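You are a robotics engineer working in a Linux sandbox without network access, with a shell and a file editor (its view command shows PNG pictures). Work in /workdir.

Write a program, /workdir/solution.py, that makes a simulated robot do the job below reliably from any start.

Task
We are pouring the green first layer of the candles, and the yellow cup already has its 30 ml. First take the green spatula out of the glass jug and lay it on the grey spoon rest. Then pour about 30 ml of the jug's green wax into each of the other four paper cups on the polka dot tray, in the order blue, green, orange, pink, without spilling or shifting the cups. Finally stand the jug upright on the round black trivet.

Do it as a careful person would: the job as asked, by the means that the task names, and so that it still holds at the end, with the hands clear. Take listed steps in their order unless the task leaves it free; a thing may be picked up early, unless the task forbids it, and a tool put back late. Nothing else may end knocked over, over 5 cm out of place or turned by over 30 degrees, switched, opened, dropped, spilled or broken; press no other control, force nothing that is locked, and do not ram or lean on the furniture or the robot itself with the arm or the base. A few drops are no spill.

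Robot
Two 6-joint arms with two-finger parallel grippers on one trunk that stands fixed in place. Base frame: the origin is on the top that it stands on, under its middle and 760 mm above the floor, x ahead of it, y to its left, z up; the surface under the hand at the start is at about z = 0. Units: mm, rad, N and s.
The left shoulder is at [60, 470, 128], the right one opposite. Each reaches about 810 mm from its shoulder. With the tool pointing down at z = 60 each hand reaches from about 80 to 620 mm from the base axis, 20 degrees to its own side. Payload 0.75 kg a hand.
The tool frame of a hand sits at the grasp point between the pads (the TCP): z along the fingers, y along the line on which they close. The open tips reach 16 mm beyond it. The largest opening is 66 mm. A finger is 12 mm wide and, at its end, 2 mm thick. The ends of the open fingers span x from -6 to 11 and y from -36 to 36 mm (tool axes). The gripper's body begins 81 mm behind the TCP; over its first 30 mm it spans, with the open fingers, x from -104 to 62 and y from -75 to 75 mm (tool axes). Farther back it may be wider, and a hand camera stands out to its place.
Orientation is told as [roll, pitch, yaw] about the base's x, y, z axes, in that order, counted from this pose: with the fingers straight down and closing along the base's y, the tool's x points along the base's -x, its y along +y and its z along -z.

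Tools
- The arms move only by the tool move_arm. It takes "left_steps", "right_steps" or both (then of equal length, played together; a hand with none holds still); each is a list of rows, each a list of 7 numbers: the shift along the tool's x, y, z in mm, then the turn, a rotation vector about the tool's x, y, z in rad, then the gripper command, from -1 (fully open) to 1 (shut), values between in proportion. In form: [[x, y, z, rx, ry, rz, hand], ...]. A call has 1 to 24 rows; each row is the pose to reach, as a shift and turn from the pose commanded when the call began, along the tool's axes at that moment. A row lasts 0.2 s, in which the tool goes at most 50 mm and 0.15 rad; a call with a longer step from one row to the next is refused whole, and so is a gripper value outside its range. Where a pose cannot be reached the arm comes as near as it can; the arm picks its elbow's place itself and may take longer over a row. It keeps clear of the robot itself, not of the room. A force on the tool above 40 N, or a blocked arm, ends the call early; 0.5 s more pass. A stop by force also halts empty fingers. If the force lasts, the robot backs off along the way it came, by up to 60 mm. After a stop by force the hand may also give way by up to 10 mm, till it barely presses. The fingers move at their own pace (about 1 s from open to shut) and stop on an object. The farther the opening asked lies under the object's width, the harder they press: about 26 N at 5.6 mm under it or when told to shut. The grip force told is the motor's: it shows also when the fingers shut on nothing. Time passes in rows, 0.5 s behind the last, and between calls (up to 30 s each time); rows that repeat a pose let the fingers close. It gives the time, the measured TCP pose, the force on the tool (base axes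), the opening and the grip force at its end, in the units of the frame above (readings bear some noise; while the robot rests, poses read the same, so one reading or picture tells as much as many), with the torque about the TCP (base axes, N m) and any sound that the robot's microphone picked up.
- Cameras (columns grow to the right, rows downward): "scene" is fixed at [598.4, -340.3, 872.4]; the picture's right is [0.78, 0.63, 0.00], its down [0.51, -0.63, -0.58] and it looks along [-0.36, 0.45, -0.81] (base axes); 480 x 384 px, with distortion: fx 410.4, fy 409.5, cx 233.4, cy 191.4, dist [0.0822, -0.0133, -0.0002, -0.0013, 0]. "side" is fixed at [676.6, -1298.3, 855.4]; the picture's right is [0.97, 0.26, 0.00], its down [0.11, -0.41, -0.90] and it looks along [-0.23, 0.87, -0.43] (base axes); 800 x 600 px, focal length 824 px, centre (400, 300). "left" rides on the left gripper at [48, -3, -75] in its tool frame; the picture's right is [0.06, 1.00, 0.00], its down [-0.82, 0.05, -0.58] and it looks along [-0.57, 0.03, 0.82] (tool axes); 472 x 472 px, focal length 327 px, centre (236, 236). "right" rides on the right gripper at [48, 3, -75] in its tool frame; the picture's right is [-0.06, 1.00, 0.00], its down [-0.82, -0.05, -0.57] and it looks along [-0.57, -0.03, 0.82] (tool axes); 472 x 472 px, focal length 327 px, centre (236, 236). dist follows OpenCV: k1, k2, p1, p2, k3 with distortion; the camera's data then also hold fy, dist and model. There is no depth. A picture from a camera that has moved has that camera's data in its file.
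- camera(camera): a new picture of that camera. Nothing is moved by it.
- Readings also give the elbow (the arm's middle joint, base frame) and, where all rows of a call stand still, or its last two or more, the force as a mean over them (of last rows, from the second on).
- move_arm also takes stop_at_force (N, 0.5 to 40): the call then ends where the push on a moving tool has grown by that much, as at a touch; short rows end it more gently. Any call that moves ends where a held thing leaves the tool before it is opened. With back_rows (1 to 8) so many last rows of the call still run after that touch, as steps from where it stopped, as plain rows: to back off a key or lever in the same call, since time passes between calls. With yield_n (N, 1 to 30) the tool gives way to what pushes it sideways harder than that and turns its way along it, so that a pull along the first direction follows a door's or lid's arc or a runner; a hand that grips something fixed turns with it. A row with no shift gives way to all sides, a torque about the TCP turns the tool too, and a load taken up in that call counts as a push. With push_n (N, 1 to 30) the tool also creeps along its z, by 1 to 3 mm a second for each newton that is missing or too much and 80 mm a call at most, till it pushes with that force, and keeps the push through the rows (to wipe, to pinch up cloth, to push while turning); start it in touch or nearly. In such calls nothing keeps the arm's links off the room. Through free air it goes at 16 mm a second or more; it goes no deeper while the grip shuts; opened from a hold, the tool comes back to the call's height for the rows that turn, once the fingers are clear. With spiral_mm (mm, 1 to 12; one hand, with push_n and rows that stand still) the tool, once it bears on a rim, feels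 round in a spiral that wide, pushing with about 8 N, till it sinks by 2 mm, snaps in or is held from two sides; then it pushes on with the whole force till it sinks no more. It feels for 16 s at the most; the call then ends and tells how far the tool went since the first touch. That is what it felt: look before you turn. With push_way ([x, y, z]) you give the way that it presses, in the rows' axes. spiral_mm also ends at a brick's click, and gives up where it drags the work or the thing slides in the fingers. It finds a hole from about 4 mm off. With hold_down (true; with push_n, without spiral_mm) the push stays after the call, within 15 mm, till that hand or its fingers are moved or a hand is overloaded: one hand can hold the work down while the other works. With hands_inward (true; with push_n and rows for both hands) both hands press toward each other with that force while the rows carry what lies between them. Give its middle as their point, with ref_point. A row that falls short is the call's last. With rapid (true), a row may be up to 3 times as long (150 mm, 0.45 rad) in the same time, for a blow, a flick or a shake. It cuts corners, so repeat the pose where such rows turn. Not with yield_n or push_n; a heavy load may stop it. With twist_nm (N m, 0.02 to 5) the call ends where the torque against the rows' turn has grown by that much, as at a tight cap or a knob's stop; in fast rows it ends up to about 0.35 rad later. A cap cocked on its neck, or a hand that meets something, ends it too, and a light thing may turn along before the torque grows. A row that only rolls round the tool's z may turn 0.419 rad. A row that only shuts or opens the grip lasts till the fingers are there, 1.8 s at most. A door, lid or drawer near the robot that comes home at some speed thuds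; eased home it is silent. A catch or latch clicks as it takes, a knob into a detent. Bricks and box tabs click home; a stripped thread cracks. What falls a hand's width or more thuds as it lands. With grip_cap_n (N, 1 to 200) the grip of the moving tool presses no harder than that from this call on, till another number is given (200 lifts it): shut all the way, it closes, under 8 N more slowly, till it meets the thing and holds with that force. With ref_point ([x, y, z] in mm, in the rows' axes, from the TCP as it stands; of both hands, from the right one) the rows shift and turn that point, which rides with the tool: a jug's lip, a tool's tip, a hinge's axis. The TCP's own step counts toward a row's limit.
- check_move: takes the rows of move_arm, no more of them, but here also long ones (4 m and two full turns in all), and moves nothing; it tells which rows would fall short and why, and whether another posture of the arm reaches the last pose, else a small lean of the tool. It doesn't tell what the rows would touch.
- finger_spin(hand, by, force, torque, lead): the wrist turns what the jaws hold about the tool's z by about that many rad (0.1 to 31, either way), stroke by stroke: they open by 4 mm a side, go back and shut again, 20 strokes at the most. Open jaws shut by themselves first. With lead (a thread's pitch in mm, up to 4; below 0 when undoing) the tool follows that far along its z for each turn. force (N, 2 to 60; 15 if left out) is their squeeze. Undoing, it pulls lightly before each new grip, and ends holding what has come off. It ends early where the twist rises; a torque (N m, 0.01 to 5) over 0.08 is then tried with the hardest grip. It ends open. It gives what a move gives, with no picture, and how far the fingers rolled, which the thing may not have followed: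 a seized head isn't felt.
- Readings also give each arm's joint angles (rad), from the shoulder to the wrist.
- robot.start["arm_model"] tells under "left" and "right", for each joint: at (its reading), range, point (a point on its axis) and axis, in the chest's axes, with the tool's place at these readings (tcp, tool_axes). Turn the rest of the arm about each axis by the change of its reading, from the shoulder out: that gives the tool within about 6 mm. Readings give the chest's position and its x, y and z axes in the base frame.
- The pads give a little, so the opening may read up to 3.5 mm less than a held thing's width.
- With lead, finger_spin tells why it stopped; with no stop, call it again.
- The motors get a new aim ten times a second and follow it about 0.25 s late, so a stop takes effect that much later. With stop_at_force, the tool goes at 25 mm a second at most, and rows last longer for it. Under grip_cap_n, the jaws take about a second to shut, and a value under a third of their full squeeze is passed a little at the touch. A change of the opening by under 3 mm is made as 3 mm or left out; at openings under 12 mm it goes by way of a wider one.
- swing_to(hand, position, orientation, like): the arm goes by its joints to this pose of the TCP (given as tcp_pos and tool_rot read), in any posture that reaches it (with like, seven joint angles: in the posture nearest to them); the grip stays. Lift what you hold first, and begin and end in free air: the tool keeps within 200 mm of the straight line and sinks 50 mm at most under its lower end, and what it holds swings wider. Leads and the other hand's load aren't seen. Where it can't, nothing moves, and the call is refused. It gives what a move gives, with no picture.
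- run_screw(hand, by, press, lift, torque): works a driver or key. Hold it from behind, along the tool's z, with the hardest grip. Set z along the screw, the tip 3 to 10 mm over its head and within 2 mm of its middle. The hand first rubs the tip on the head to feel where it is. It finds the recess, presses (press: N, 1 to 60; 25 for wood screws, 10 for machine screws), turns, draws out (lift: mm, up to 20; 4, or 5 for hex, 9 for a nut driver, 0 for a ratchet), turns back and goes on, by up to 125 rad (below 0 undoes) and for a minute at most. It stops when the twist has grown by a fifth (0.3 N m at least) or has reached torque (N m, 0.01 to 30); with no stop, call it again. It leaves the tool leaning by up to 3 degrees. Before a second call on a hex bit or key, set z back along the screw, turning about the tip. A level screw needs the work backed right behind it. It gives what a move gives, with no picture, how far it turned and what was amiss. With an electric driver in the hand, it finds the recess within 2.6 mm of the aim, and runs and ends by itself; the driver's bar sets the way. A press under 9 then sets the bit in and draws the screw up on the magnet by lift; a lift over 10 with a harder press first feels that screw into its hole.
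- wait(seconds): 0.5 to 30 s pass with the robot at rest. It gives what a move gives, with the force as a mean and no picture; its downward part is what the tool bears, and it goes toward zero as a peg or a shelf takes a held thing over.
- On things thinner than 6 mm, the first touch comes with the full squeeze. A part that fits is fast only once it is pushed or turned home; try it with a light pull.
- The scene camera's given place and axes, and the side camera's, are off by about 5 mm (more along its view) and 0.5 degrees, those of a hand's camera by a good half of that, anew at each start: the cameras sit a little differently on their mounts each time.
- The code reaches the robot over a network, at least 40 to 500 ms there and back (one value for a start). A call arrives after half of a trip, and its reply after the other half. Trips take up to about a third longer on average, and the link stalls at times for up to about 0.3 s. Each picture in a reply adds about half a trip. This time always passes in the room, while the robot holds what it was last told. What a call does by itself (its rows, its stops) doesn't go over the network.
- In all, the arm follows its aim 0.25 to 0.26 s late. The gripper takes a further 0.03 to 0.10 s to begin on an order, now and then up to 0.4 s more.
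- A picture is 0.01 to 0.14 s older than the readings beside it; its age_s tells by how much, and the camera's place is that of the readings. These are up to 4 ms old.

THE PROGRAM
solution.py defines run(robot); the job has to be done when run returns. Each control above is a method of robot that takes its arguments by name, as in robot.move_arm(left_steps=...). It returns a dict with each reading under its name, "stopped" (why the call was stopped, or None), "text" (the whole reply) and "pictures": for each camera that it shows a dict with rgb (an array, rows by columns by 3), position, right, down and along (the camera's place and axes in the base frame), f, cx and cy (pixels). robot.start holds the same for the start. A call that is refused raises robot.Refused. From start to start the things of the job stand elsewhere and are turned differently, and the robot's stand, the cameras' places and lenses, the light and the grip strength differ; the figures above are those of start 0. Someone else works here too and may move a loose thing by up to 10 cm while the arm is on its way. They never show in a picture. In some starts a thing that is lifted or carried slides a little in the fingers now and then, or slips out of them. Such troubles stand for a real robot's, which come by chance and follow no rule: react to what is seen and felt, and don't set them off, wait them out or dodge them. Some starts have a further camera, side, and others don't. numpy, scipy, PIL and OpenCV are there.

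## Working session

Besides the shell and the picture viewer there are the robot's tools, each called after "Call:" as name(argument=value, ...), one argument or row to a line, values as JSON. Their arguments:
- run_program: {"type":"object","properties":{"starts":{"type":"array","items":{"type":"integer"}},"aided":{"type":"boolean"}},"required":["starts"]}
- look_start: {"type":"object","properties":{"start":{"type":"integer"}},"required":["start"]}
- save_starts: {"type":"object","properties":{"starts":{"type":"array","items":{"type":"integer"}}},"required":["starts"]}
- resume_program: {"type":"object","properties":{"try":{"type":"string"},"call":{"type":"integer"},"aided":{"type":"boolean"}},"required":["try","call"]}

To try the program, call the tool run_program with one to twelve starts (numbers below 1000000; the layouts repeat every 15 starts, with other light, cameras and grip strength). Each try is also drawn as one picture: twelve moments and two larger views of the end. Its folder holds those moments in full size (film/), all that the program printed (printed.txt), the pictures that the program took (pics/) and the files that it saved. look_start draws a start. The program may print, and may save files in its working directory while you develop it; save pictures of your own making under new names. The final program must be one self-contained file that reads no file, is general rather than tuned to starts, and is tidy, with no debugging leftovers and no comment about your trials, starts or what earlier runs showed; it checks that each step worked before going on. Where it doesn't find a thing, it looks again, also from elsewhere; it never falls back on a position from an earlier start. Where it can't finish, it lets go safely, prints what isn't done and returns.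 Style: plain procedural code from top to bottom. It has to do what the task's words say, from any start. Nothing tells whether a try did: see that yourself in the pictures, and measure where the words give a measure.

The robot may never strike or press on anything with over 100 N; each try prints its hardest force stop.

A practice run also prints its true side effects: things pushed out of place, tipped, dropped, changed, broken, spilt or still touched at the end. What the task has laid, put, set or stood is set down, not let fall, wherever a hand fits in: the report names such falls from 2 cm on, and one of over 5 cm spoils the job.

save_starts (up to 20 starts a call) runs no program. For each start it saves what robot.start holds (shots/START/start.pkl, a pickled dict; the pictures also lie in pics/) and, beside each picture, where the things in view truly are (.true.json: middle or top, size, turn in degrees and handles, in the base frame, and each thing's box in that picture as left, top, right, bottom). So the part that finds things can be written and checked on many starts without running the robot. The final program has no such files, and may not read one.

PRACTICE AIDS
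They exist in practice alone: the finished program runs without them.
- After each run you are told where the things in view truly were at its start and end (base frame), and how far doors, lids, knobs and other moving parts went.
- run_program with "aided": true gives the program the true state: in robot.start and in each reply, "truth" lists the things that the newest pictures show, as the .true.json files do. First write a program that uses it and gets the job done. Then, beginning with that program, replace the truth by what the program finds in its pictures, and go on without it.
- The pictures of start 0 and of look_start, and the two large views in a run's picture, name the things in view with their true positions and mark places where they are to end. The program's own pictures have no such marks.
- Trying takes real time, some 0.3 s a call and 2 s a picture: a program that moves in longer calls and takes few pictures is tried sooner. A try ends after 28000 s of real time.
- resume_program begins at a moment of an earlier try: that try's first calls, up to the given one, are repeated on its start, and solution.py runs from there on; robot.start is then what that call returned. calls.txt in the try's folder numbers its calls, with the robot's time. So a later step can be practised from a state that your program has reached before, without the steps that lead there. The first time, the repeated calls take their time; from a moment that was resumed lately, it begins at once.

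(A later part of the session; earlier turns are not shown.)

View /workdir/view/b.png

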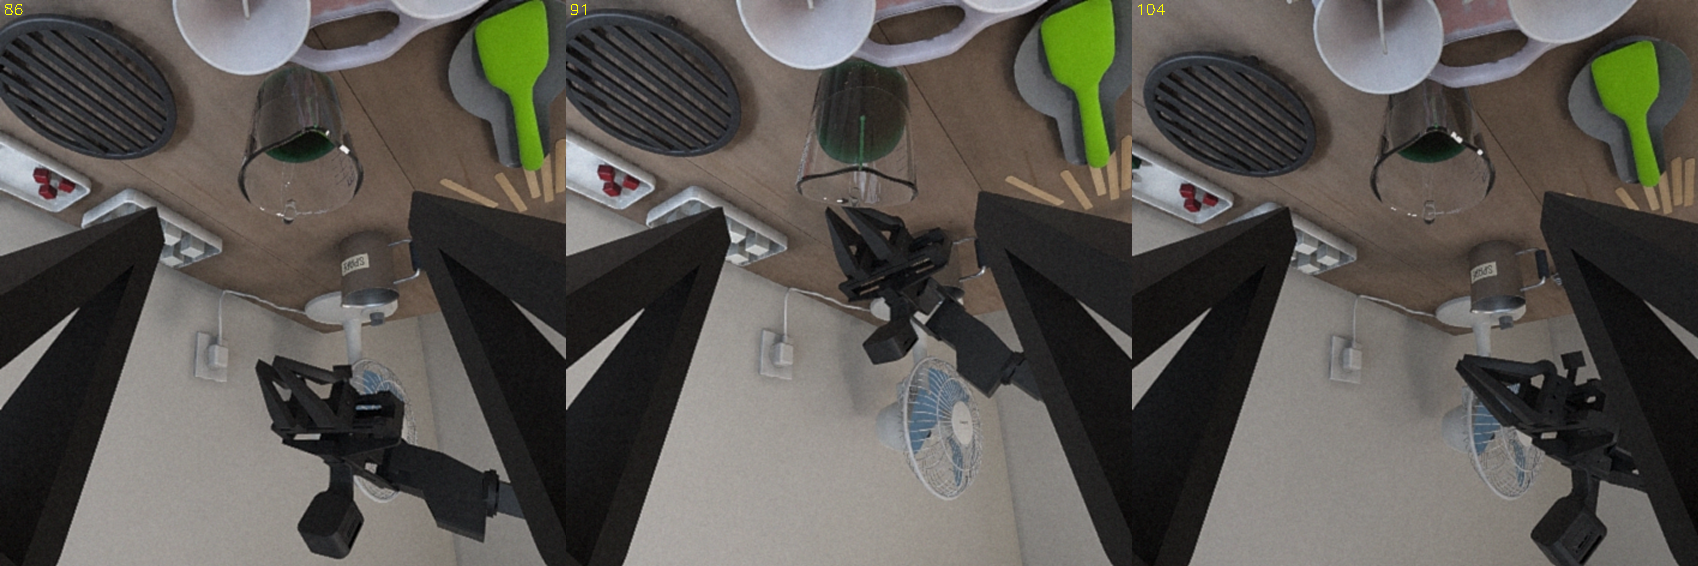

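```bash
cd /workdir && ls src dev && cat dev/build.sh && wc -l src/* && cat src/a_head.py src/b_kin.py src/c_move.py
```

```text
dev:
ba0.pkl
ba0.py
base.py
build.sh
cal.pkl
calib.pkl
crop.py
e1.py
e2.py
e3.py
e4.py
e5.py
e6.py
e7.py
err.pkl
forces.py
hold.py
j1.py
j2.py
j3.py
j4.py
j5.py
k1.py
k2.py
lag.py
lip.py
mont.py
mot.py
off.py
old_carve.py
pics.py
pr.sh
probe1.py
show.sh
sim.py
sim2.py
sim3.py
sim4.py
sim5.py
src_v1
src_v2
src_v3
src_v4
stat.py
summ.py
t1.py
t2.py
t3.py
t4.py
t5.py
t6.py
t7.py
t8.py
u1.py
u10.py
u11.py
u12.py
u2.py
u3.py
u4.py
u5.py
u6.py
u7.py
u8.py
u9.py
v1.py
v2.py
v3.py
v4.py
v5.py
v6.py
v7.py
v8.py
v9.py
vis.py
w1.py
w2.py
w3.py
x1.py
z_dev.py
z_inject.py
zoom.py

src:
a_head.py
b_kin.py
c_move.py
d_vis.py
e_find.py
f_spatula.py
g_jug.py
h_run.py
#!/bin/bash
# build.sh [run call] : dev build ; build.sh final
cd /workdir
if [ "$1" = final ]; then cat src/[a-y]_*.py | grep -vE '^\s*dbg(_[a-z]+)?\(' > solution.py
else cat src/[a-y]_*.py dev/z_dev.py > solution.py
 if [ -n "$1" ]; then echo "RESUME=('/workdir/runs/$1/log.pkl',$2)" >> solution.py; else echo "RESUME=None" >> solution.py; fi
fi
python -c "compile(open('solution.py').read(),'s','exec')" && wc -l solution.py
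   55 src/a_head.py
   96 src/b_kin.py
  183 src/c_move.py
  299 src/d_vis.py
   96 src/e_find.py
  186 src/f_spatula.py
  318 src/g_jug.py
   44 src/h_run.py
 1277 total
"""Spatula onto the spoon rest, 30 ml of wax into each of four cups, jug onto the trivet.

The left hand does the work and the right hand's camera watches it. Lengths are in mm and
angles in degrees, except joint angles and rotation vectors, which are in rad. A pose is a
position p and a rotation matrix R.
"""
from itertools import product

import cv2
import numpy as np
from scipy.ndimage import label, map_coordinates
from scipy.optimize import least_squares
from scipy.spatial.transform import Rotation

# The robot
HANDS = ("left", "right")
JOINTS = [0, 1, 3, 4, 5, 6]
UP = np.array([0.0, 0.0, 1.0])
TOOL_DOWN = np.diag([-1.0, 1.0, -1.0])
PARK = np.array([0.1, -0.35, 1.6, 0.0, 1.75, 0.1])
FLYING_HEIGHT = 225
FINGERTIPS = np.array([[7.8, -33, 16], [-2, -33, 16], [7.8, 33, 16], [-2, 33, 16]])
HAND_BALLS = np.array([[2, 33, 4, 12], [2, -33, 4, 12], [0, 40, -35, 28], [0, -40, -35, 28], [0, 0, -30, 25],
                       [0, 40, -97, 38], [0, -40, -97, 38], [-68, 0, -100, 42], [42, 0, -92, 28],
                       [0, 0, -150, 50], [0, 0, -200, 50]], float)
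TRUNK = np.array([[10 - 0.2 * z, 0, z, 45] for z in range(50, 600, 50)], float)
TABLE_MIDDLE = np.array([380.0, 0.0, 0.0])
HAND_CAMERA_SPREAD = np.array([2, 2, 4, 0.006, 0.006, 0.006, 0.015, 0.015, 0.02, 0.04, 0.04, 0.04])
FIXED_CAMERA_SPREAD = np.array([5, 5, 8, 0.01, 0.01, 0.01, 1, 1, 1, 1, 1, 1])
LEVEL = np.array([20, 20, 0.01, 1e-4, 1e-4, 0.3])
FREE = np.array([15, 15, 15, 0.15, 0.2, 0.2])
IN_HAND = np.array([6, 6, 10, 0.12, 0.015, 0.1])

# The job and the shapes of its things. The jug's frame has its origin under its axis and x toward the spout.
ORDER = ("blue", "green", "orange", "pink")
PORTION = 30.0
EMPTY_TILT = 85.0
HUES = {"blue": 197, "green": 86, "orange": 32, "pink": 335, "yellow": 56}
CUP_RADIUS, CUP_TOP, WICK_TOP = 37.5, 82.0, 155.0
CUP_INSIDE = (7.6, 27.1, 82.0, 34.3)  # height and radius at the floor, and at the top
JUG_INSIDE = (5.0, 39.0, 97.0, 48.0)
TRIVET_TOP = 18.0
CARRY_HEIGHT = WICK_TOP + 20
LIP = np.array([64.0, 0.0, 97.0])
HANDLE = np.array([-85.0, 0.0, 60.0])
JUG_BALLS = np.array([[0, 0, 35, 56], [0, 0, 70, 58], [50, 0, 90, 18], [-75, 0, 60, 38]], float)
GIVE = 6.0  # the jug's weight tips it forward by so much between the pads

S = {}


class Failed(Exception):
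    """A step could not be done."""


# ---------------------------------------------------------------- geometry and kinematics

def unit(v):
    return v / np.maximum(np.linalg.norm(v, axis=-1, keepdims=True), 1e-9)


def rot(vector):
    return cv2.Rodrigues(np.array(vector, float))[0]


def rotvec(R):
    return Rotation.from_matrix(R).as_rotvec()


def rot_z(degrees):
    return rot([0, 0, np.radians(degrees)])


def rot_y(degrees):
    return rot([0, np.radians(degrees), 0])


def squared(axes):
    u, _, vt = np.linalg.svd(np.array(axes, float).T)
    return u @ vt


def bearing(v):
    return np.degrees(np.arctan2(v[1], v[0]))


def tool_axes(heading, lean):
    """Fingers lean from straight down toward heading; the camera trails behind them."""
    return rot_z(heading) @ rot_y(-lean) @ TOOL_DOWN


def read_pose(reply, hand):
    turn = Rotation.from_euler("xyz", reply[hand + "_tool_rot"]).as_matrix()
    return np.array(reply[hand + "_tcp_pos"], float), turn @ TOOL_DOWN


def chain(hand, q):
    """Tool position and axes, and each joint's point and axis, at the joint angles q."""
    arm = S["arm"][hand]
    R, t, points, axes = np.eye(3), np.zeros(3), [], []
    for point, axis, angle in zip(arm["point"], arm["axis"], q - arm["at"]):
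        points.append(R @ point + t)
        axes.append(R @ axis)
        R = R @ rot(axis * angle)
        t = points[-1] - R @ point
    return R @ arm["tcp"] + t, R @ arm["axes"], np.array(points), np.array(axes)


def fk(hand, q):
    return chain(hand, q)[:2]


def ik(hand, p, R, seed):
    q = np.array(seed, float)
    for _ in range(30):
        p_now, R_now, points, axes = chain(hand, q)
        error = np.r_[(p - p_now) / 200, cv2.Rodrigues(R @ R_now.T)[0].ravel()]
        if np.abs(error).max() < 1e-4:
            return q
        J = np.vstack([np.cross(axes, p_now - points).T / 200, axes.T])
        step = J.T @ np.linalg.solve(J @ J.T + 1e-4 * np.eye(6), error)
        q += step * min(1, 0.4 / np.abs(step).max())
    return None


def read_joints(hand, pose=None):
    seed = np.array(S["reply"][hand + "_joint angles"])[JOINTS]
    q = ik(hand, *(pose or read_pose(S["reply"], hand)), seed)
    return seed if q is None else q


def begin(robot):
    start = robot.start
    chest, frame = np.array(start["chest position"], float), squared(start["chest axes"])
    S.clear()
    S.update(robot=robot, reply=start, arm={}, mount={}, told={}, aim={}, trim={}, jaws={}, clear={}, tips={},
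             places={}, holding=None, amounts=dict.fromkeys(ORDER, 0.0))
    S["error"] = {name: np.zeros(12) for name in start["pictures"]}
    for hand in HANDS:
        model, picture = start["arm_model"][hand], start["pictures"][hand]
        S["arm"][hand] = dict(
            at=np.array(model["at"])[JOINTS], range=np.array(model["range"])[JOINTS],
            point=np.array(model["point"])[JOINTS] @ frame.T + chest,
            axis=unit(np.array(model["axis"])[JOINTS]) @ frame.T,
            tcp=frame @ model["tcp"] + chest, axes=frame @ squared(model["tool_axes"]))
        p, R = S["told"][hand] = read_pose(start, hand)
        axes = squared([picture["right"], picture["down"], picture["along"]])
        S["mount"][hand] = R.T @ (picture["position"] - p), R.T @ axes
        S["aim"][hand], S["trim"][hand], S["jaws"][hand] = read_joints(hand), np.zeros(6), -1.0


# ---------------------------------------------------------------- moving the arms
# Joint angles are the true ones: the readings plus the offsets found by calibrate().

def slack(hand, q):
    """How far (rad) a posture is from joint limits, the trunk, a straight elbow and a straight wrist."""
    if q is None:
        return -1.0
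    read, limits = q - S["error"][hand][6:], S["arm"][hand]["range"]
    return min((read - limits[:, 0]).min() - 0.05, (limits[:, 1] - read).min() - 0.05,
               3 * (1.3 - read[0]), 0.6 * (read[2] - 0.7), abs(read[4]) - 0.12)


def posture(hand, p, R):
    """Joint angles for a tool pose, with the wrist's angle above zero; None if there are none."""
    wrist = p - 200 * R[:, 2] - S["arm"][hand]["point"][1]
    if np.linalg.norm(wrist) > 600:
        return None
    swing = np.radians(bearing(wrist)) * np.sign(S["arm"][hand]["axis"][0, 2])
    for roll, spin in ((0, 0), (0, 2), (0, -2), (1.2, 0), (-1.2, 0)):
        q = ik(hand, p, R, [swing, 0.2, 1.4, roll, 0.8, spin])
        if q is not None:
            if q[4] < 0:
                q = q * [1, 1, 1, 1, -1, 1] + [0, 0, 0, np.pi, 0, np.pi]
            q = (q + np.pi) % (2 * np.pi) - np.pi
            if slack(hand, q) > 0:
                return q
    return None


def arm_balls(hand, q):
    """Balls (x, y, z, radius) that enclose the hand and the forearm."""
    p, R, points, _ = chain(hand, q)
    forearm = np.c_[np.linspace(points[2], p - 200 * R[:, 2], 5), np.full(5, 45)]
    return np.vstack([np.c_[HAND_BALLS[:, :3] @ R.T + p, HAND_BALLS[:, 3]], forearm])


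def clearance(a, b):
    return (np.linalg.norm(a[:, None, :3] - b[:, :3], axis=2) - a[:, None, 3] - b[:, 3]).min()


def joints_now(hand):
    return read_joints(hand) + S["error"][hand][6:]


def tool_now(hand="left"):
    return fk(hand, joints_now(hand))


def opening():
    return S["reply"]["left_gripper_width"]


def play(hand, path, jaws=None, trim=None):
    """Runs through the postures, one a row, and tells whether it got to the end. The trim makes up for
    sag and friction. While the right arm moves, a held jug is swirled a little."""
    if jaws is not None:
        S["jaws"][hand] = 1 - jaws / 33
    trims = np.linspace(S["trim"][hand], S["trim"][hand] if trim is None else trim, len(path) + 1)[1:]
    poses = [fk(hand, q - S["error"][hand][6:] + t) for q, t in zip(path, trims)]
    for first in range(0, len(poses), 24):
        (p0, R0), part = S["told"][hand], poses[first:first + 24]
        steps = {hand: [np.r_[(p - p0) @ R0, rotvec(R0.T @ R), S["jaws"][hand]].tolist() for p, R in part]}
        if hand == "right" and S["holding"] == "jug":
            phases = np.linspace(0, 2 * np.pi * round(len(part) / 6), len(part) + 1)[1:]
            steps["left"] = [[0, 0, 0, 0, 0, 0.03 * float(np.sin(phase)), 1] for phase in phases]
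        S["reply"] = reply = S["robot"].move_arm(**{name + "_steps": rows for name, rows in steps.items()})
        if reply["stopped"] or "out of reach" in reply["text"]:
            for name in steps:
                S["told"][name], S["aim"][name] = read_pose(reply, name), joints_now(name)
            return False
        S["told"][hand] = part[-1]
    S["aim"][hand], S["trim"][hand] = path[-1], trims[-1]
    return True


def eased(count):
    u = np.arange(1, count + 1) / count
    return u * u * (3 - 2 * u)


def timed(hand, path, pace):
    """Rows along the postures, at most pace mm long, that come to rest at the end of each call."""
    poses = [fk(hand, q) for q in path]
    steps = [max(np.linalg.norm(b[0] - a[0]), 320 * np.linalg.norm(rotvec(a[1].T @ b[1])), 130 * turn, 1e-6)
             for a, b, turn in zip(poses, poses[1:], np.abs(np.diff(path, axis=0)).max(1))]
    run = np.r_[0, np.cumsum(steps)]
    count = 2 + int(1.5 * run[-1] / pace)
    calls = -(-count // 24)
    shares = np.concatenate([call + eased(min(count, 24)) for call in range(calls)]) / calls
    return list(np.transpose([np.interp(shares * run[-1], run, angles) for angles in np.transpose(path)]))


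def pose_path(hand, poses, q):
    """The postures along the poses, starting near q; None if one of them is out of reach."""
    path = []
    for p, R in poses:
        step = ik(hand, p, R, q)
        if slack(hand, step) < -0.04 or np.abs(step - q).max() > 0.4:
            return None
        q = step
        path.append(q)
    return path


def line_path(hand, q, p, R=None, pace=25, arch=0):
    """The rows from the posture q to a pose, straight or in an arch so high; None if out of reach."""
    p0, R0 = fk(hand, q)
    turn = np.zeros(3) if R is None else rotvec(R @ R0.T)
    shares = np.linspace(0, 1, 2 + int(max(np.linalg.norm(p - p0), 320 * np.linalg.norm(turn), 3 * arch) / 6))
    path = pose_path(hand, [(p0 + (p - p0) * u + arch * np.sin(np.pi * u) * UP, rot(turn * u) @ R0) for u in shares], q)
    return path and timed(hand, path, pace)


def comfort(path):
    """The least slack on a path with the jug. Its load calls for a well bent elbow."""
    return min(min(slack("left", q), 0.5 * (q[2] - 1.0)) for q in path) if path else -1.0


def slide(p, R=None, pace=25, jaws=None, trim=None):
    """Moves the left tool in a straight line."""
    path = line_path("left", S["aim"]["left"], p, R, pace)
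    return path is not None and play("left", path, jaws, trim)


def settle(hand="left", rounds=3, within=1.0):
    """Trims the command until the tool is where it is meant to be."""
    for _ in range(rounds):
        (p, R), (p_aim, R_aim) = tool_now(hand), fk(hand, S["aim"][hand])
        if max(np.linalg.norm(p - p_aim), 150 * np.linalg.norm(rotvec(R @ R_aim.T))) < within:
            break
        lag = np.clip(S["aim"][hand] - joints_now(hand), -0.05, 0.05)
        if not play(hand, [S["aim"][hand]] * 2, trim=S["trim"][hand] + 0.85 * lag):
            break


def take_up_slack(path):
    """Leans each joint of the left arm toward the coming move until friction lets it follow."""
    start, change = joints_now("left"), path[-1] - S["aim"]["left"]
    way = np.sign(change) * (np.abs(change) > 0.02)
    for _ in range(5):
        way = way * (way * (joints_now("left") - start) < 0.002)
        if not (way.any() and play("left", [S["aim"]["left"]] * 2, trim=S["trim"]["left"] + 0.009 * way)):
            break


def set_jaws(width):
    return play("left", [S["aim"]["left"]], jaws=width)


def swing(hand, q, jaws=None):
    """Goes to a posture with the wrist bent the other way; both ends must be high and free."""
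    read = q - S["error"][hand][6:]
    p, R = fk(hand, read)
    S["reply"] = S["robot"].swing_to(hand=hand, position=p.tolist(), like=np.insert(read, 2, 0).tolist(),
                                     orientation=Rotation.from_matrix(R @ TOOL_DOWN).as_euler("xyz").tolist())
    S["told"][hand], S["aim"][hand], S["trim"][hand] = (p, R), q, np.zeros(6)
    if S["reply"]["stopped"] or np.abs(joints_now(hand) - q).max() > 0.2:
        S["told"][hand], S["aim"][hand] = read_pose(S["reply"], hand), joints_now(hand)
        return False
    return play(hand, [q], jaws)


def travel(hand, q, jaws=66):
    """Moves an empty hand to a posture, without dipping on the way."""
    for _ in range(3):
        q0 = S["aim"][hand]
        if q0[4] * q[4] < 0:
            arrived = swing(hand, q, jaws)
        else:
            path = np.linspace(q0, q, 13)
            heights = [fk(hand, step)[0][2] for step in path]
            path[:, 1] -= (min(heights[0], heights[-1]) - min(heights)) / 250 * np.sin(np.linspace(0, np.pi, 13))
            arrived = play(hand, timed(hand, path, 42), jaws, np.zeros(6))
        if arrived:
            return
    raise Failed(f"the {hand} arm is held up")


def park(hand):
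    if np.abs(S["aim"][hand] - PARK).max() > 0.12:
        travel(hand, PARK)
```

```bash
cd /workdir && cat src/f_spatula.py src/h_run.py
```

```text
# ---------------------------------------------------------------- holding things
# S["hold"] is the left tool's pose in the frame of the thing that it holds.

def tool_for(p, R):
    return p + R @ S["hold"][0], R @ S["hold"][1]


def held_pose(tool):
    R = tool[1] @ S["hold"][1].T
    return tool[0] - R @ S["hold"][0], R


def note_hold(p, R):
    p_tool, R_tool = tool_now()
    S["hold"] = (p_tool - p) @ R, R.T @ R_tool


def raised(p, height=FLYING_HEIGHT):
    return np.r_[p[:2], max(p[2], height)]


def back_off(distance, jaws):
    """Opens the left hand, draws it back along its fingers and lifts it."""
    S["holding"] = None
    set_jaws(jaws)
    p, R = fk("left", S["aim"]["left"])
    path = line_path("left", S["aim"]["left"], p - distance * R[:, 2], pace=10)
    if path:
        take_up_slack(path)
        play("left", path)
    slide(raised(fk("left", S["aim"]["left"])[0], 250))


def check_grip():
    if opening() < 5:
        name = S["holding"]
        back_off(48, 26)
        raise Failed(f"the {name} is not in the hand")


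def lift_or_lower(p, R, pace):
    """Moves the held thing straight to a pose."""
    for _ in range(3):
        arrived = slide(*tool_for(p, R), pace)
        check_grip()
        if arrived:
            return
    raise Failed(f"the {S['holding']} could not be moved on")


def pick_up(name, *stages):
    """Lifts the thing just gripped in stages (p, R, pace), or puts it back if the arm cannot."""
    start = fk("left", S["aim"]["left"])
    S["holding"], S["way up"] = name, (start, tool_for(*stages[-1][:2]))
    check_grip()
    try:
        for stage in stages:
            lift_or_lower(*stage)
            settle(rounds=2, within=2)
    except Failed:
        if S["holding"]:
            slide(*start, 8)
            back_off(48, 26)
        raise


# ---------------------------------------------------------------- the spatula
# The spatula's frame has x toward the end of its handle.

def spatula_in_jug():
    """The pose of the spatula that leans in the jug, or None."""
    jug, _, views = find("jug")
    views = views + look("left", jug + 110 * UP, 0, 50, 300)
    poses = [(jug + rot_z(yaw) @ [40, 0, 94], rot_z(yaw) @ rot_y(-57)) for yaw in range(0, 360, 3)]
    spine = np.outer(np.arange(-50, 100, 5), [1, 0, 0])
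    green = [sum(sample(view["lime"], project(view, p + spine @ R.T)).mean() for view in views) for p, R in poses]
    p, R, share = fit(views, "lime", SPATULA_EDGE, *poses[np.argmax(green)], FREE, (14, 7, 4, 2.5))
    dbg("spatula in jug", p, R[:, 0] * 100, "share %.2f" % share)
    return (p, R) if share > 0.4 else None


def spatula_lying():
    p, R, views = find("spatula")
    return fit(views, "lime", SPATULA_EDGE, p + 10 * UP, R, FREE, (8, 4, 2.5))[:2]


def on_rest(lift=0):
    """The pose in which the spatula is let go: its blade in the bowl, its handle just over the trough."""
    p, R = S["places"]["spoon rest"]
    return p + R @ [2, 0, 25.5 + lift], R @ rot_y(-9.5)


def plan_spatula_grip(p, R, lifted):
    """Chooses a hold that suits picking up and laying down. Gives the tool's pose and the posture above it."""
    leans, short = ((37, 48, 25, 10), 9) if R[2, 0] > 0.5 else ((8, 0, 20), 4)
    for lean, flip in product(leans, (0, 180)):
        axes = tool_axes(180, lean) @ rot_z(flip)
        S["hold"] = [72, 0, 0] - axes @ [2.5, 0, short], axes
        p_tool, R_tool = tool_for(p, R)
        lowest = (p_tool + FINGERTIPS * [1, 0.5, 1] @ R_tool.T)[:, 2].min()
        p_tool = p_tool - R_tool[:, 2] * max(0, -2.5 - lowest)
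        above = posture("left", raised(p_tool - 70 * R_tool[:, 2]), R_tool)
        others = [posture("left", *tool_for(*pose)) for pose in ((p, R), lifted, on_rest(), on_rest(160))]
        if min(slack("left", q) for q in others + [above]) > 0.03:
            dbg("spatula grip", lean, flip)
            return p_tool, R_tool, above
    raise Failed("the spatula is out of reach")


def take_spatula(p, R):
    """Grips the handle by its edges, lifts the blade straight up and lets it drip."""
    flatter = R @ rot_y(18 if R[2, 0] > 0.5 else 0)
    lifted = raised(p - 105 * R[:, 0], LIP[2] + 25) + 105 * flatter[:, 0], flatter
    p_tool, R_tool, above = plan_spatula_grip(p, R, lifted)
    travel("left", above)
    arrived = slide(p_tool - 70 * R_tool[:, 2])
    settle()
    p_now, R_now, share = fit([snap("left")], "lime", SPATULA_EDGE, p, R, FREE / 5, (10, 5, 3))
    shift = p_now + R_now @ [72, 0, 0] - p - R @ [72, 0, 0]
    dbg("at spatula", shift, "share %.2f" % share)
    if not arrived or share < 0.35 or np.linalg.norm(shift) > 8:
        slide(*fk("left", above))
        raise Failed("the spatula has been moved")
    slide(p_tool - 15 * R_tool[:, 2], pace=15, jaws=44)
    settle()
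    slide(p_tool, pace=8)
    settle(rounds=2)
    note_hold(p, R)
    set_jaws(0)
    dbg("gripped", opening(), tool_now()[0] - p_tool)
    pick_up("spatula", (*lifted, 14))
    S["reply"] = S["robot"].wait(seconds=2)


def lay_spatula():
    """Carries the spatula over the rest, sees how both lie, and lays it down."""
    above = posture("left", *tool_for(*on_rest(160)))
    if above is None:
        raise Failed("the spoon rest is out of reach")
    play("left", timed("left", np.linspace(S["aim"]["left"], above, 9), 28), trim=np.zeros(6))
    check_grip()
    lift_or_lower(*on_rest(60), 25)
    settle()
    views = look("right", on_rest(10)[0], -15, 48, 400)
    if still_there("spoon rest", views, 18, 7):
        p, R = held_pose(tool_now())
        p_seen, R_seen, share = fit(views + [snap("scene")], "lime", SPATULA_EDGE, p, R, FREE, (16, 8, 4, 2))
        dbg("spatula in hand", p_seen - p, np.degrees(rotvec(R.T @ R_seen)), "share %.2f" % share, opening())
        if share > 0.6 and np.linalg.norm(p_seen - p) > 12:
            note_hold(p_seen, rot(np.cross(R[:, 0], R_seen[:, 0])) @ R)
        lift_or_lower(*on_rest(14), 12)
        settle()
        lift_or_lower(*on_rest(), 5)
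        settle(rounds=1, within=2)
        back_off(50, 27)
        S["places"]["spatula"] = on_rest()
    else:
        lift_or_lower(*on_rest(160), 25)
        p, R = held_pose(tool_now())
        find("spoon rest", "right", np.array([[*(p + x * R[:, 0]), 30] for x in (-85, -40, 0, 40)]))
        raise Failed("the spoon rest has been moved")


def spatula_on_rest():
    """Whether blade and handle both lie low inside the rest's outline."""
    p_rest, R_rest = S["places"]["spoon rest"]
    views = [view for manner in SHAPES["spatula"][5] for view in look("left", p_rest + 15 * UP, *manner)]
    p_rest, R_rest, score = search(views, "grey", REST_EDGE, p_rest, 120, range(0, 360, 2))[0]
    p, R, _ = search(views, "lime", SPATULA_EDGE, p_rest + 17 * UP, 120, range(0, 360, 3))[0]
    p, R, share = fit(views, "lime", SPATULA_EDGE, p, R @ rot_y(-5), FREE, (8, 4, 2.5))
    blade, handle = ((p + x * R[:, 0] - p_rest) @ R_rest for x in (-75, 75))
    dbg("on rest", blade, handle, "score %.2f share %.2f" % (score, share))
    return (share > 0.4 and abs(blade[0] + 70) < 28 and abs(blade[1]) < 25 and blade[2] < 25
            and abs(handle[1]) < 16 and handle[2] < 38)


def move_spatula():
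    if not S["holding"]:
        find("spoon rest")
        take_spatula(*(spatula_in_jug() or spatula_lying()))
    lay_spatula()
    park("right")
    if not spatula_on_rest():
        raise Failed("the spatula does not lie on the spoon rest")


# ---------------------------------------------------------------- the job

def attempt(step, *arguments):
    """Tries a step until it has worked, five times at the most."""
    for tries_left in range(4, -1, -1):
        try:
            park("right")
            return step(*arguments)
        except (Failed, S["robot"].Refused) as reason:
            dbg("FAILED", step.__name__, arguments, str(reason))
            if not tries_left:
                raise Failed(str(reason)) from reason


def clear_hands():
    """Puts back what the left hand still holds, and parks it."""
    if S["holding"]:
        low, high = S["way up"]
        carry(*held_pose(high))
        settle(rounds=2, within=2)
        lift_or_lower(*held_pose(low), 8)
        settle(rounds=1, within=2)
    if S["holding"] or tool_now()[0][2] < FLYING_HEIGHT - 30:
        back_off(48, 26)
    park("left")


def run(robot):
    begin(robot)
    steps = [("finding the cups", survey), ("laying the spatula on the spoon rest", move_spatula),
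             *[(f"pouring into the {name} cup", pour, name) for name in ORDER],
             ("standing the jug on the trivet", stand_jug)]
    try:
        while steps:
            attempt(*steps[0][1:])
            steps.pop(0)
    except Failed as reason:
        print(f"Stopped, as {reason}. Not done:", "; ".join(step[0] for step in steps))
    try:
        attempt(clear_hands)
    except Failed as reason:
        print(f"The hands are not clear, as {reason}.")
    for name, amount in S["amounts"].items():
        print(f"{name} cup: {amount:.0f} ml" + ("" if abs(amount - PORTION) < 6 else f", not the {PORTION:.0f} ml asked for"))
```

```bash
cd /workdir && cat src/g_jug.py
```

```text
# ---------------------------------------------------------------- the jug

def jug_balls(p, R):
    return np.c_[JUG_BALLS[:, :3] @ R.T + p, JUG_BALLS[:, 3]]


def loaded_balls(q):
    """The left arm together with the jug in its hand."""
    return np.vstack([arm_balls("left", q), jug_balls(*held_pose(fk("left", q)))])


def cup_balls():
    """The cups, and the room that their wicks may take."""
    return np.array([[p[0], p[1], z, r] for p in S["cups"].values() for z, r in ((40, 50), (110, 72))])


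def jug_lowest(p, R):
    """The height of the lowest point of the jug's foot and spout."""
    return min(p[2] - 44 * np.hypot(R[2, 0], R[2, 1]), (p + R @ [52, 0, 70])[2], (p + R @ LIP)[2])


def pour_pose(cup, heading, tilt, lift=0):
    """The jug with its lip over the cup, tilted so far, and just above the wicks."""
    R = rot_z(heading) @ rot_y(tilt)
    p = cup - rot_z(heading) @ [10, 0, 0] - R @ LIP
    return p + UP * (WICK_TOP + 7 + lift - jug_lowest(p, R)), R


def tilt_of(R):
    return np.degrees(np.arctan2(-R[2, 0], R[2, 2]))


def carry_path(p, R):
    """The way to a pose of the jug, arched where that keeps the wrist bent; None if there is none."""
    paths = [line_path("left", S["aim"]["left"], *tool_for(p, R), 22, arch) for arch in (0, 50, 100, 140)]
    return max(paths, key=lambda path: min(comfort(path), 0.18))


def carry(p, R):
    for _ in range(3):
        path = carry_path(p, R)
        arrived = path and play("left", path)
        check_grip()
        if arrived:
            return
    raise Failed(f"the {S['holding']} could not be carried")


def plan_grip(p, R):
    """Chooses the hold on the jug's handle. Gives the way down to its side, and the room that the lift needs."""
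    for heading, lean in product((83, -83, 72, -72), (66, 58, 74)):
        axes = tool_axes(heading, lean)
        S["hold"] = HANDLE + 5 * axes[:, 2], axes
        p_tool, R_tool = tool_for(p, R)
        ready = p_tool - 48 * R_tool[:, 2]
        above = posture("left", raised(ready, 250), R_tool)
        descent = above is not None and line_path("left", above, ready)
        approach = descent and line_path("left", descent[-1], p_tool)
        lift = approach and line_path("left", approach[-1], p_tool + CARRY_HEIGHT * UP)
        if lift and clearance(arm_balls("left", approach[0]), cup_balls()) > 0:
            dbg("grip", heading, lean)
            return [above] + descent, np.vstack([loaded_balls(q) for q in lift[::4] + [lift[-1], above]])
    raise Failed("the jug's handle is out of reach")


def take_jug():
    """Grips the jug's handle from the side, with one finger through it, and lifts the jug."""
    p, R, views = find("jug")
    if "trivet" in S["places"] and np.linalg.norm(p - S["places"]["trivet"][0]) < 100:
        raise Failed("the jug stands off the trivet's middle")
    fill = np.median([wax_in(view, p, JUG_INSIDE) for view in views])
    S["onset"] = np.clip(49.5 - (fill - 138) / 9, 20, 55) if fill else 25
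    dbg("fill", [wax_in(view, p, JUG_INSIDE) for view in views], S["onset"])
    descent, room = plan_grip(p, R)
    p_tool, R_tool = tool_for(p, R)
    travel("left", descent[0], 22)
    if not still_there("jug", look("right", p + 110 * UP, 0, 50, 330, room), 13, 22):
        raise Failed("the jug has been moved")
    arrived = play("left", descent[1:])
    settle()
    if not (arrived and still_there("jug", [snap("right")], 13, 22)):
        slide(*fk("left", descent[0]))
        raise Failed("the jug has been moved")
    slide(p_tool - 14 * R_tool[:, 2], pace=8)
    settle()
    slide(p_tool, pace=5)
    settle(rounds=2)
    set_jaws(0)
    dbg("gripped", opening(), tool_now()[0] - p_tool)
    if not 6 < opening() < 14:
        back_off(48, 26)
        raise Failed("the jug's handle was missed")
    S["hold"] = HANDLE + rot_y(-GIVE) @ (S["hold"][0] - HANDLE), rot_y(-GIVE) @ S["hold"][1]
    pick_up("jug", (p + 25 * UP, R, 5), (p + CARRY_HEIGHT * UP, R, 16))
    dbg_jug()


def see_jug(view, within):
    """Notes anew how the jug sits in the hand if it has slid so that its lip is off by more than within."""
    p, R = held_pose(tool_now())
    shift, best = np.zeros(3), 0.45
    for guess in ([0, 0, 0], [0, 11, 0], [0, -11, 0], [0, 0, -12], [0, 0, 12]):
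        p_seen, R_seen, share = fit([view], "light", JUG_RIM, p + R @ guess, R, IN_HAND, (10, 6, 4, 2.5))
        if share > best:
            shift, best = p_seen + R_seen @ LIP - p - R @ LIP, share + 0.05
        if best > 0.7:
            break
    dbg("    see jug", shift, guess, "share %.2f" % (best - 0.05))
    if np.linalg.norm(shift) > within:
        note_hold(p + shift, R)


# ---------------------------------------------------------------- pouring
# S["onset"] is the tilt at which wax is expected to leave the jug; S["heading"] and S["tilt"] are the jug's.

def flow_at(tilt):
    """The millilitres that leave the jug for each further degree."""
    return max(2.0, 9.5 - 0.22 * (tilt - 48))


def running_dip(tilt):
    """Running wax stands lower at a cup's wall than still wax, by about so many millilitres."""
    return 4.6 + 0.6 * flow_at(tilt)


def plan_pour(cup):
    """The best heading of the jug at this cup, and the posture of the arm that watches."""
    tilts = np.linspace(S["onset"] - 16, min(S["onset"] + 70 / flow_at(S["onset"]), EMPTY_TILT), 9)
    plans = []
    for heading in range(-180, 180, 3):
        poses = [tool_for(*pour_pose(cup, heading, tilt)) for tilt in tilts]
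        first = posture("left", *poses[0])
        path = first is not None and pose_path("left", poses, first)
        if path:
            plans.append((comfort(path), heading, path))
    for margin, heading, path in sorted(plans, key=lambda plan: -plan[0]):
        room = np.vstack([loaded_balls(q) for q in path[::4]])
        way = clearance(room, TRUNK) > 20 and carry_path(*pour_pose(cup, heading, tilts[0], 10))
        for distance, turn, slope in product((320, 350), (0, -20, 20, -40, 40, -60, 60, 85), (60, 56)) if way else ():
            watch = view_posture("right", cup + CUP_TOP * UP, heading + 180 + turn, slope, distance, 22)
            if slack("right", watch) > 0.12 and free_way("right", PARK, watch, room):
                dbg("plan", heading, "slack %.2f" % margin, distance, turn, slope, len(way), "way %.2f" % comfort(way), "watch %.2f" % slack("right", watch))
                return heading, watch
    raise Failed("there is no way to hold the jug over the cup")


def break_off(reason):
    """Takes the jug back to where it arrived over the cup, at which tilt nothing runs."""
    play("left", timed("left", np.linspace(S["aim"]["left"], S["arrival"], 9), 30))
    raise Failed(reason)


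def tilt_to(name, tilt, rows, lift=0):
    """Turns the jug about its lip over the cup. A lip that is out of place is eased back on the way."""
    offset = held_pose(fk("left", S["aim"]["left"]))[0] - pour_pose(S["cups"][name], S["heading"], S["tilt"])[0]
    shares = np.r_[0, eased(max(rows, int(np.linalg.norm(offset) / 2.5)))]
    poses = [pour_pose(S["cups"][name], S["heading"], S["tilt"] + (tilt - S["tilt"]) * u, lift * u) for u in shares]
    path = pose_path("left", [tool_for(*pose) for pose in poses], S["aim"]["left"])
    done = path and play("left", (path + np.outer(1 - shares, S["aim"]["left"] - path[0]))[1:])
    check_grip()
    if not done:
        break_off("the jug could not be tilted")
    S["tilt"] = tilt


def see_cup(name, view, within):
    """The cup's place in the view, or None if that is not within so many mm of where it was."""
    p, _, share = fit([view], "white", CUP_RIM, S["cups"][name], np.eye(3), LEVEL + [0, 0, 3, 0, 0, 0], (6, 3, 2))
    dbg("    see cup", p - S["cups"][name], "share %.2f" % share)
    return p if share > 0.5 and np.linalg.norm(p - S["cups"][name]) < within else None


def watch_cup(name):
    """Looks at the jug's lip and into the cup. Gives its millilitres, and whether any wax shows in it."""
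    view = snap("right")
    cup = see_cup(name, view, 8)
    if cup is None:
        break_off(f"the {name} cup has been moved")
    mouth = np.vstack([ring(r, CUP_TOP, count=6 * r)[:, 0] for r in range(1, 33)]) + cup
    hue, saturation, _ = colour_at(view, mouth)
    amount = wax_in(view, cup, CUP_INSIDE)
    shows = amount > 0 or np.mean((angle_gap(hue, 145) < 30) & (saturation > 0.35)) > 0.01
    see_jug(view, 7 if shows else 3)
    return amount, shows


def find_cup_again(name):
    """Takes the jug out of the way and looks where the cups stand now."""
    park("right")
    carry(*held_pose(S["way up"][1]))
    for turn, slope in ((0, 62), (-45, 62), (45, 62), (0, 75)):
        cup = S["cups"][name]
        for view in look("right", cup + CUP_TOP * UP, turn, slope, 380, loaded_balls(S["aim"]["left"])):
            spotted = spot_cups(view, cup, 260)
            for other, p in spotted.items():
                S["cups"][other] = fit([view], "white", CUP_RIM, p, np.eye(3), widths=(6, 3, 2))[0]
            dbg("cups again", S["cups"], list(spotted))
            if name in spotted:
                return


def hold_over(name):
    """Brings the jug's lip over the cup, and the right camera to where it sees both."""
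    park("right")
    S["heading"], watch = plan_pour(S["cups"][name])
    S["tilt"] = S["onset"] - 16
    carry(*pour_pose(S["cups"][name], S["heading"], S["tilt"], 10))
    S["arrival"] = S["aim"]["left"]
    travel("right", watch)
    settle(rounds=2, within=2)
    view = snap("right")
    dbg_jug()
    cup = see_cup(name, view, 12)
    if cup is None:
        find_cup_again(name)
        raise Failed(f"the {name} cup is not where it was")
    dbg("cup", name, cup - S["cups"][name], "ml", wax_in(view, cup, CUP_INSIDE))
    S["cups"][name] = cup * [1, 1, 0]


def let_run(name):
    """Tilts the jug in small steps, watching the cup, until the running wax nears its portion."""
    level, gain, shows = 0, 3.2, False
    while level < PORTION - running_dip(S["tilt"]) - gain / 2 and S["tilt"] < EMPTY_TILT:
        gain = 3.2 if level < 12 else 1.8
        tilt_to(name, S["tilt"] + (gain / flow_at(S["tilt"]) if shows else 0.9), 1)
        amount, shows = watch_cup(name)
        level = (level + gain + amount) / 2 if amount else 0
        S["onset"] = S["tilt"] if shows else max(S["onset"], S["tilt"])
        dbg("  t", S["reply"]["t"], "tilt", S["tilt"], tilt_of(held_pose(tool_now())[1]), "ml", amount, level, shows)


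def pour(name):
    """Brings the wax in a cup up to its portion."""
    if not S["holding"]:
        take_jug()
    hold_over(name)
    tilt_to(name, S["onset"] - 5, 8)
    settle(rounds=2, within=1.5)
    dbg_jug()
    for _ in range(12):
        S["amounts"][name] = watch_cup(name)[0]
        missing = PORTION - S["amounts"][name]
        dbg("poured", name, S["amounts"][name], "tilt", S["onset"])
        if missing < 3 or S["onset"] >= EMPTY_TILT:
            break
        if missing > PORTION / 2:
            let_run(name)
        else:
            S["onset"] += np.clip((missing - 3) / flow_at(S["onset"]), 0.25, 3)
            tilt_to(name, S["onset"], 6)
            S["reply"] = S["robot"].wait(seconds=1)
        dbg_jug()
        tilt_to(name, S["tilt"] - 9, 3)
        S["reply"] = S["robot"].wait(seconds=2)
    tilt_to(name, S["onset"] - 16, 4, 10)


# ---------------------------------------------------------------- setting the jug down

def plan_standing(place):
    """The jug's turn that suits the arm best at this place, and the room that it needs on the way down."""
    plans = []
    for heading in range(-180, 180, 5):
        p_tool, R_tool = tool_for(place, rot_z(heading))
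        hover = posture("left", p_tool + CARRY_HEIGHT * UP, R_tool)
        descent = hover is not None and line_path("left", hover, p_tool)
        away = descent and line_path("left", descent[-1], p_tool - 48 * R_tool[:, 2])
        if away and clearance(np.vstack([loaded_balls(descent[-1]), arm_balls("left", away[-1])]), cup_balls()) > 0:
            plans.append((comfort(descent + away), heading, descent))
    for margin, heading, descent in sorted(plans, key=lambda plan: -plan[0]):
        if carry_path(place + CARRY_HEIGHT * UP, rot_z(heading)):
            dbg("stand", heading, "slack %.2f" % margin, len(plans))
            return rot_z(heading), np.vstack([loaded_balls(q) for q in descent[::4]])
    raise Failed("there is no way to set the jug down")


def jug_on_trivet():
    """Whether the jug stands upright near the trivet's middle."""
    place = S["places"]["trivet"][0] + TRIVET_TOP * UP
    views = [view for manner in SHAPES["jug"][5] for view in look("left", place + 80 * UP, *manner)]
    p, R, score = search(views, "light", JUG_RIM, place, 80, SHAPES["jug"][2])[0]
    p, R, share = fit(views, "light", JUG_RIM, p, R, FREE)
    dbg("standing", p - place, np.degrees(np.arccos(R[2, 2])), bearing(R[:, 0]), "score %.2f share %.2f" % (score, share))
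    return share > 0.35 and np.linalg.norm(p - place) < 32 and abs(p[2] - place[2]) < 9 and R[2, 2] > 0.99


def stand_jug():
    """Stands the jug on the trivet and draws the hand away."""
    if not S["holding"]:
        if "trivet" in S["places"] and jug_on_trivet():
            return
        take_jug()
    park("right")
    place = find("trivet", "right", loaded_balls(S["aim"]["left"]))[0] + TRIVET_TOP * UP
    park("right")
    R, room = plan_standing(place)
    carry(place + CARRY_HEIGHT * UP, R)
    lift_or_lower(place + 45 * UP, R, 16)
    settle(rounds=2, within=2)
    views = look("right", place + 70 * UP, 0, 45, 380, room)
    dbg_jug()
    if still_there("trivet", views, 15):
        see_jug(views[0], 14)
        lift_or_lower(place + 12 * UP, R, 8)
        settle(rounds=2, within=2)
        lift_or_lower(place - 6 * UP, R, 5)
        dbg_jug()
        if still_there("trivet", [snap("right")], 15):
            back_off(48, 26)
    park("right")
    if S["holding"]:
        lift_or_lower(place + CARRY_HEIGHT * UP, R, 16)
        raise Failed("the trivet has been moved")
    if not jug_on_trivet():
        raise Failed("the jug does not stand on the trivet")
```

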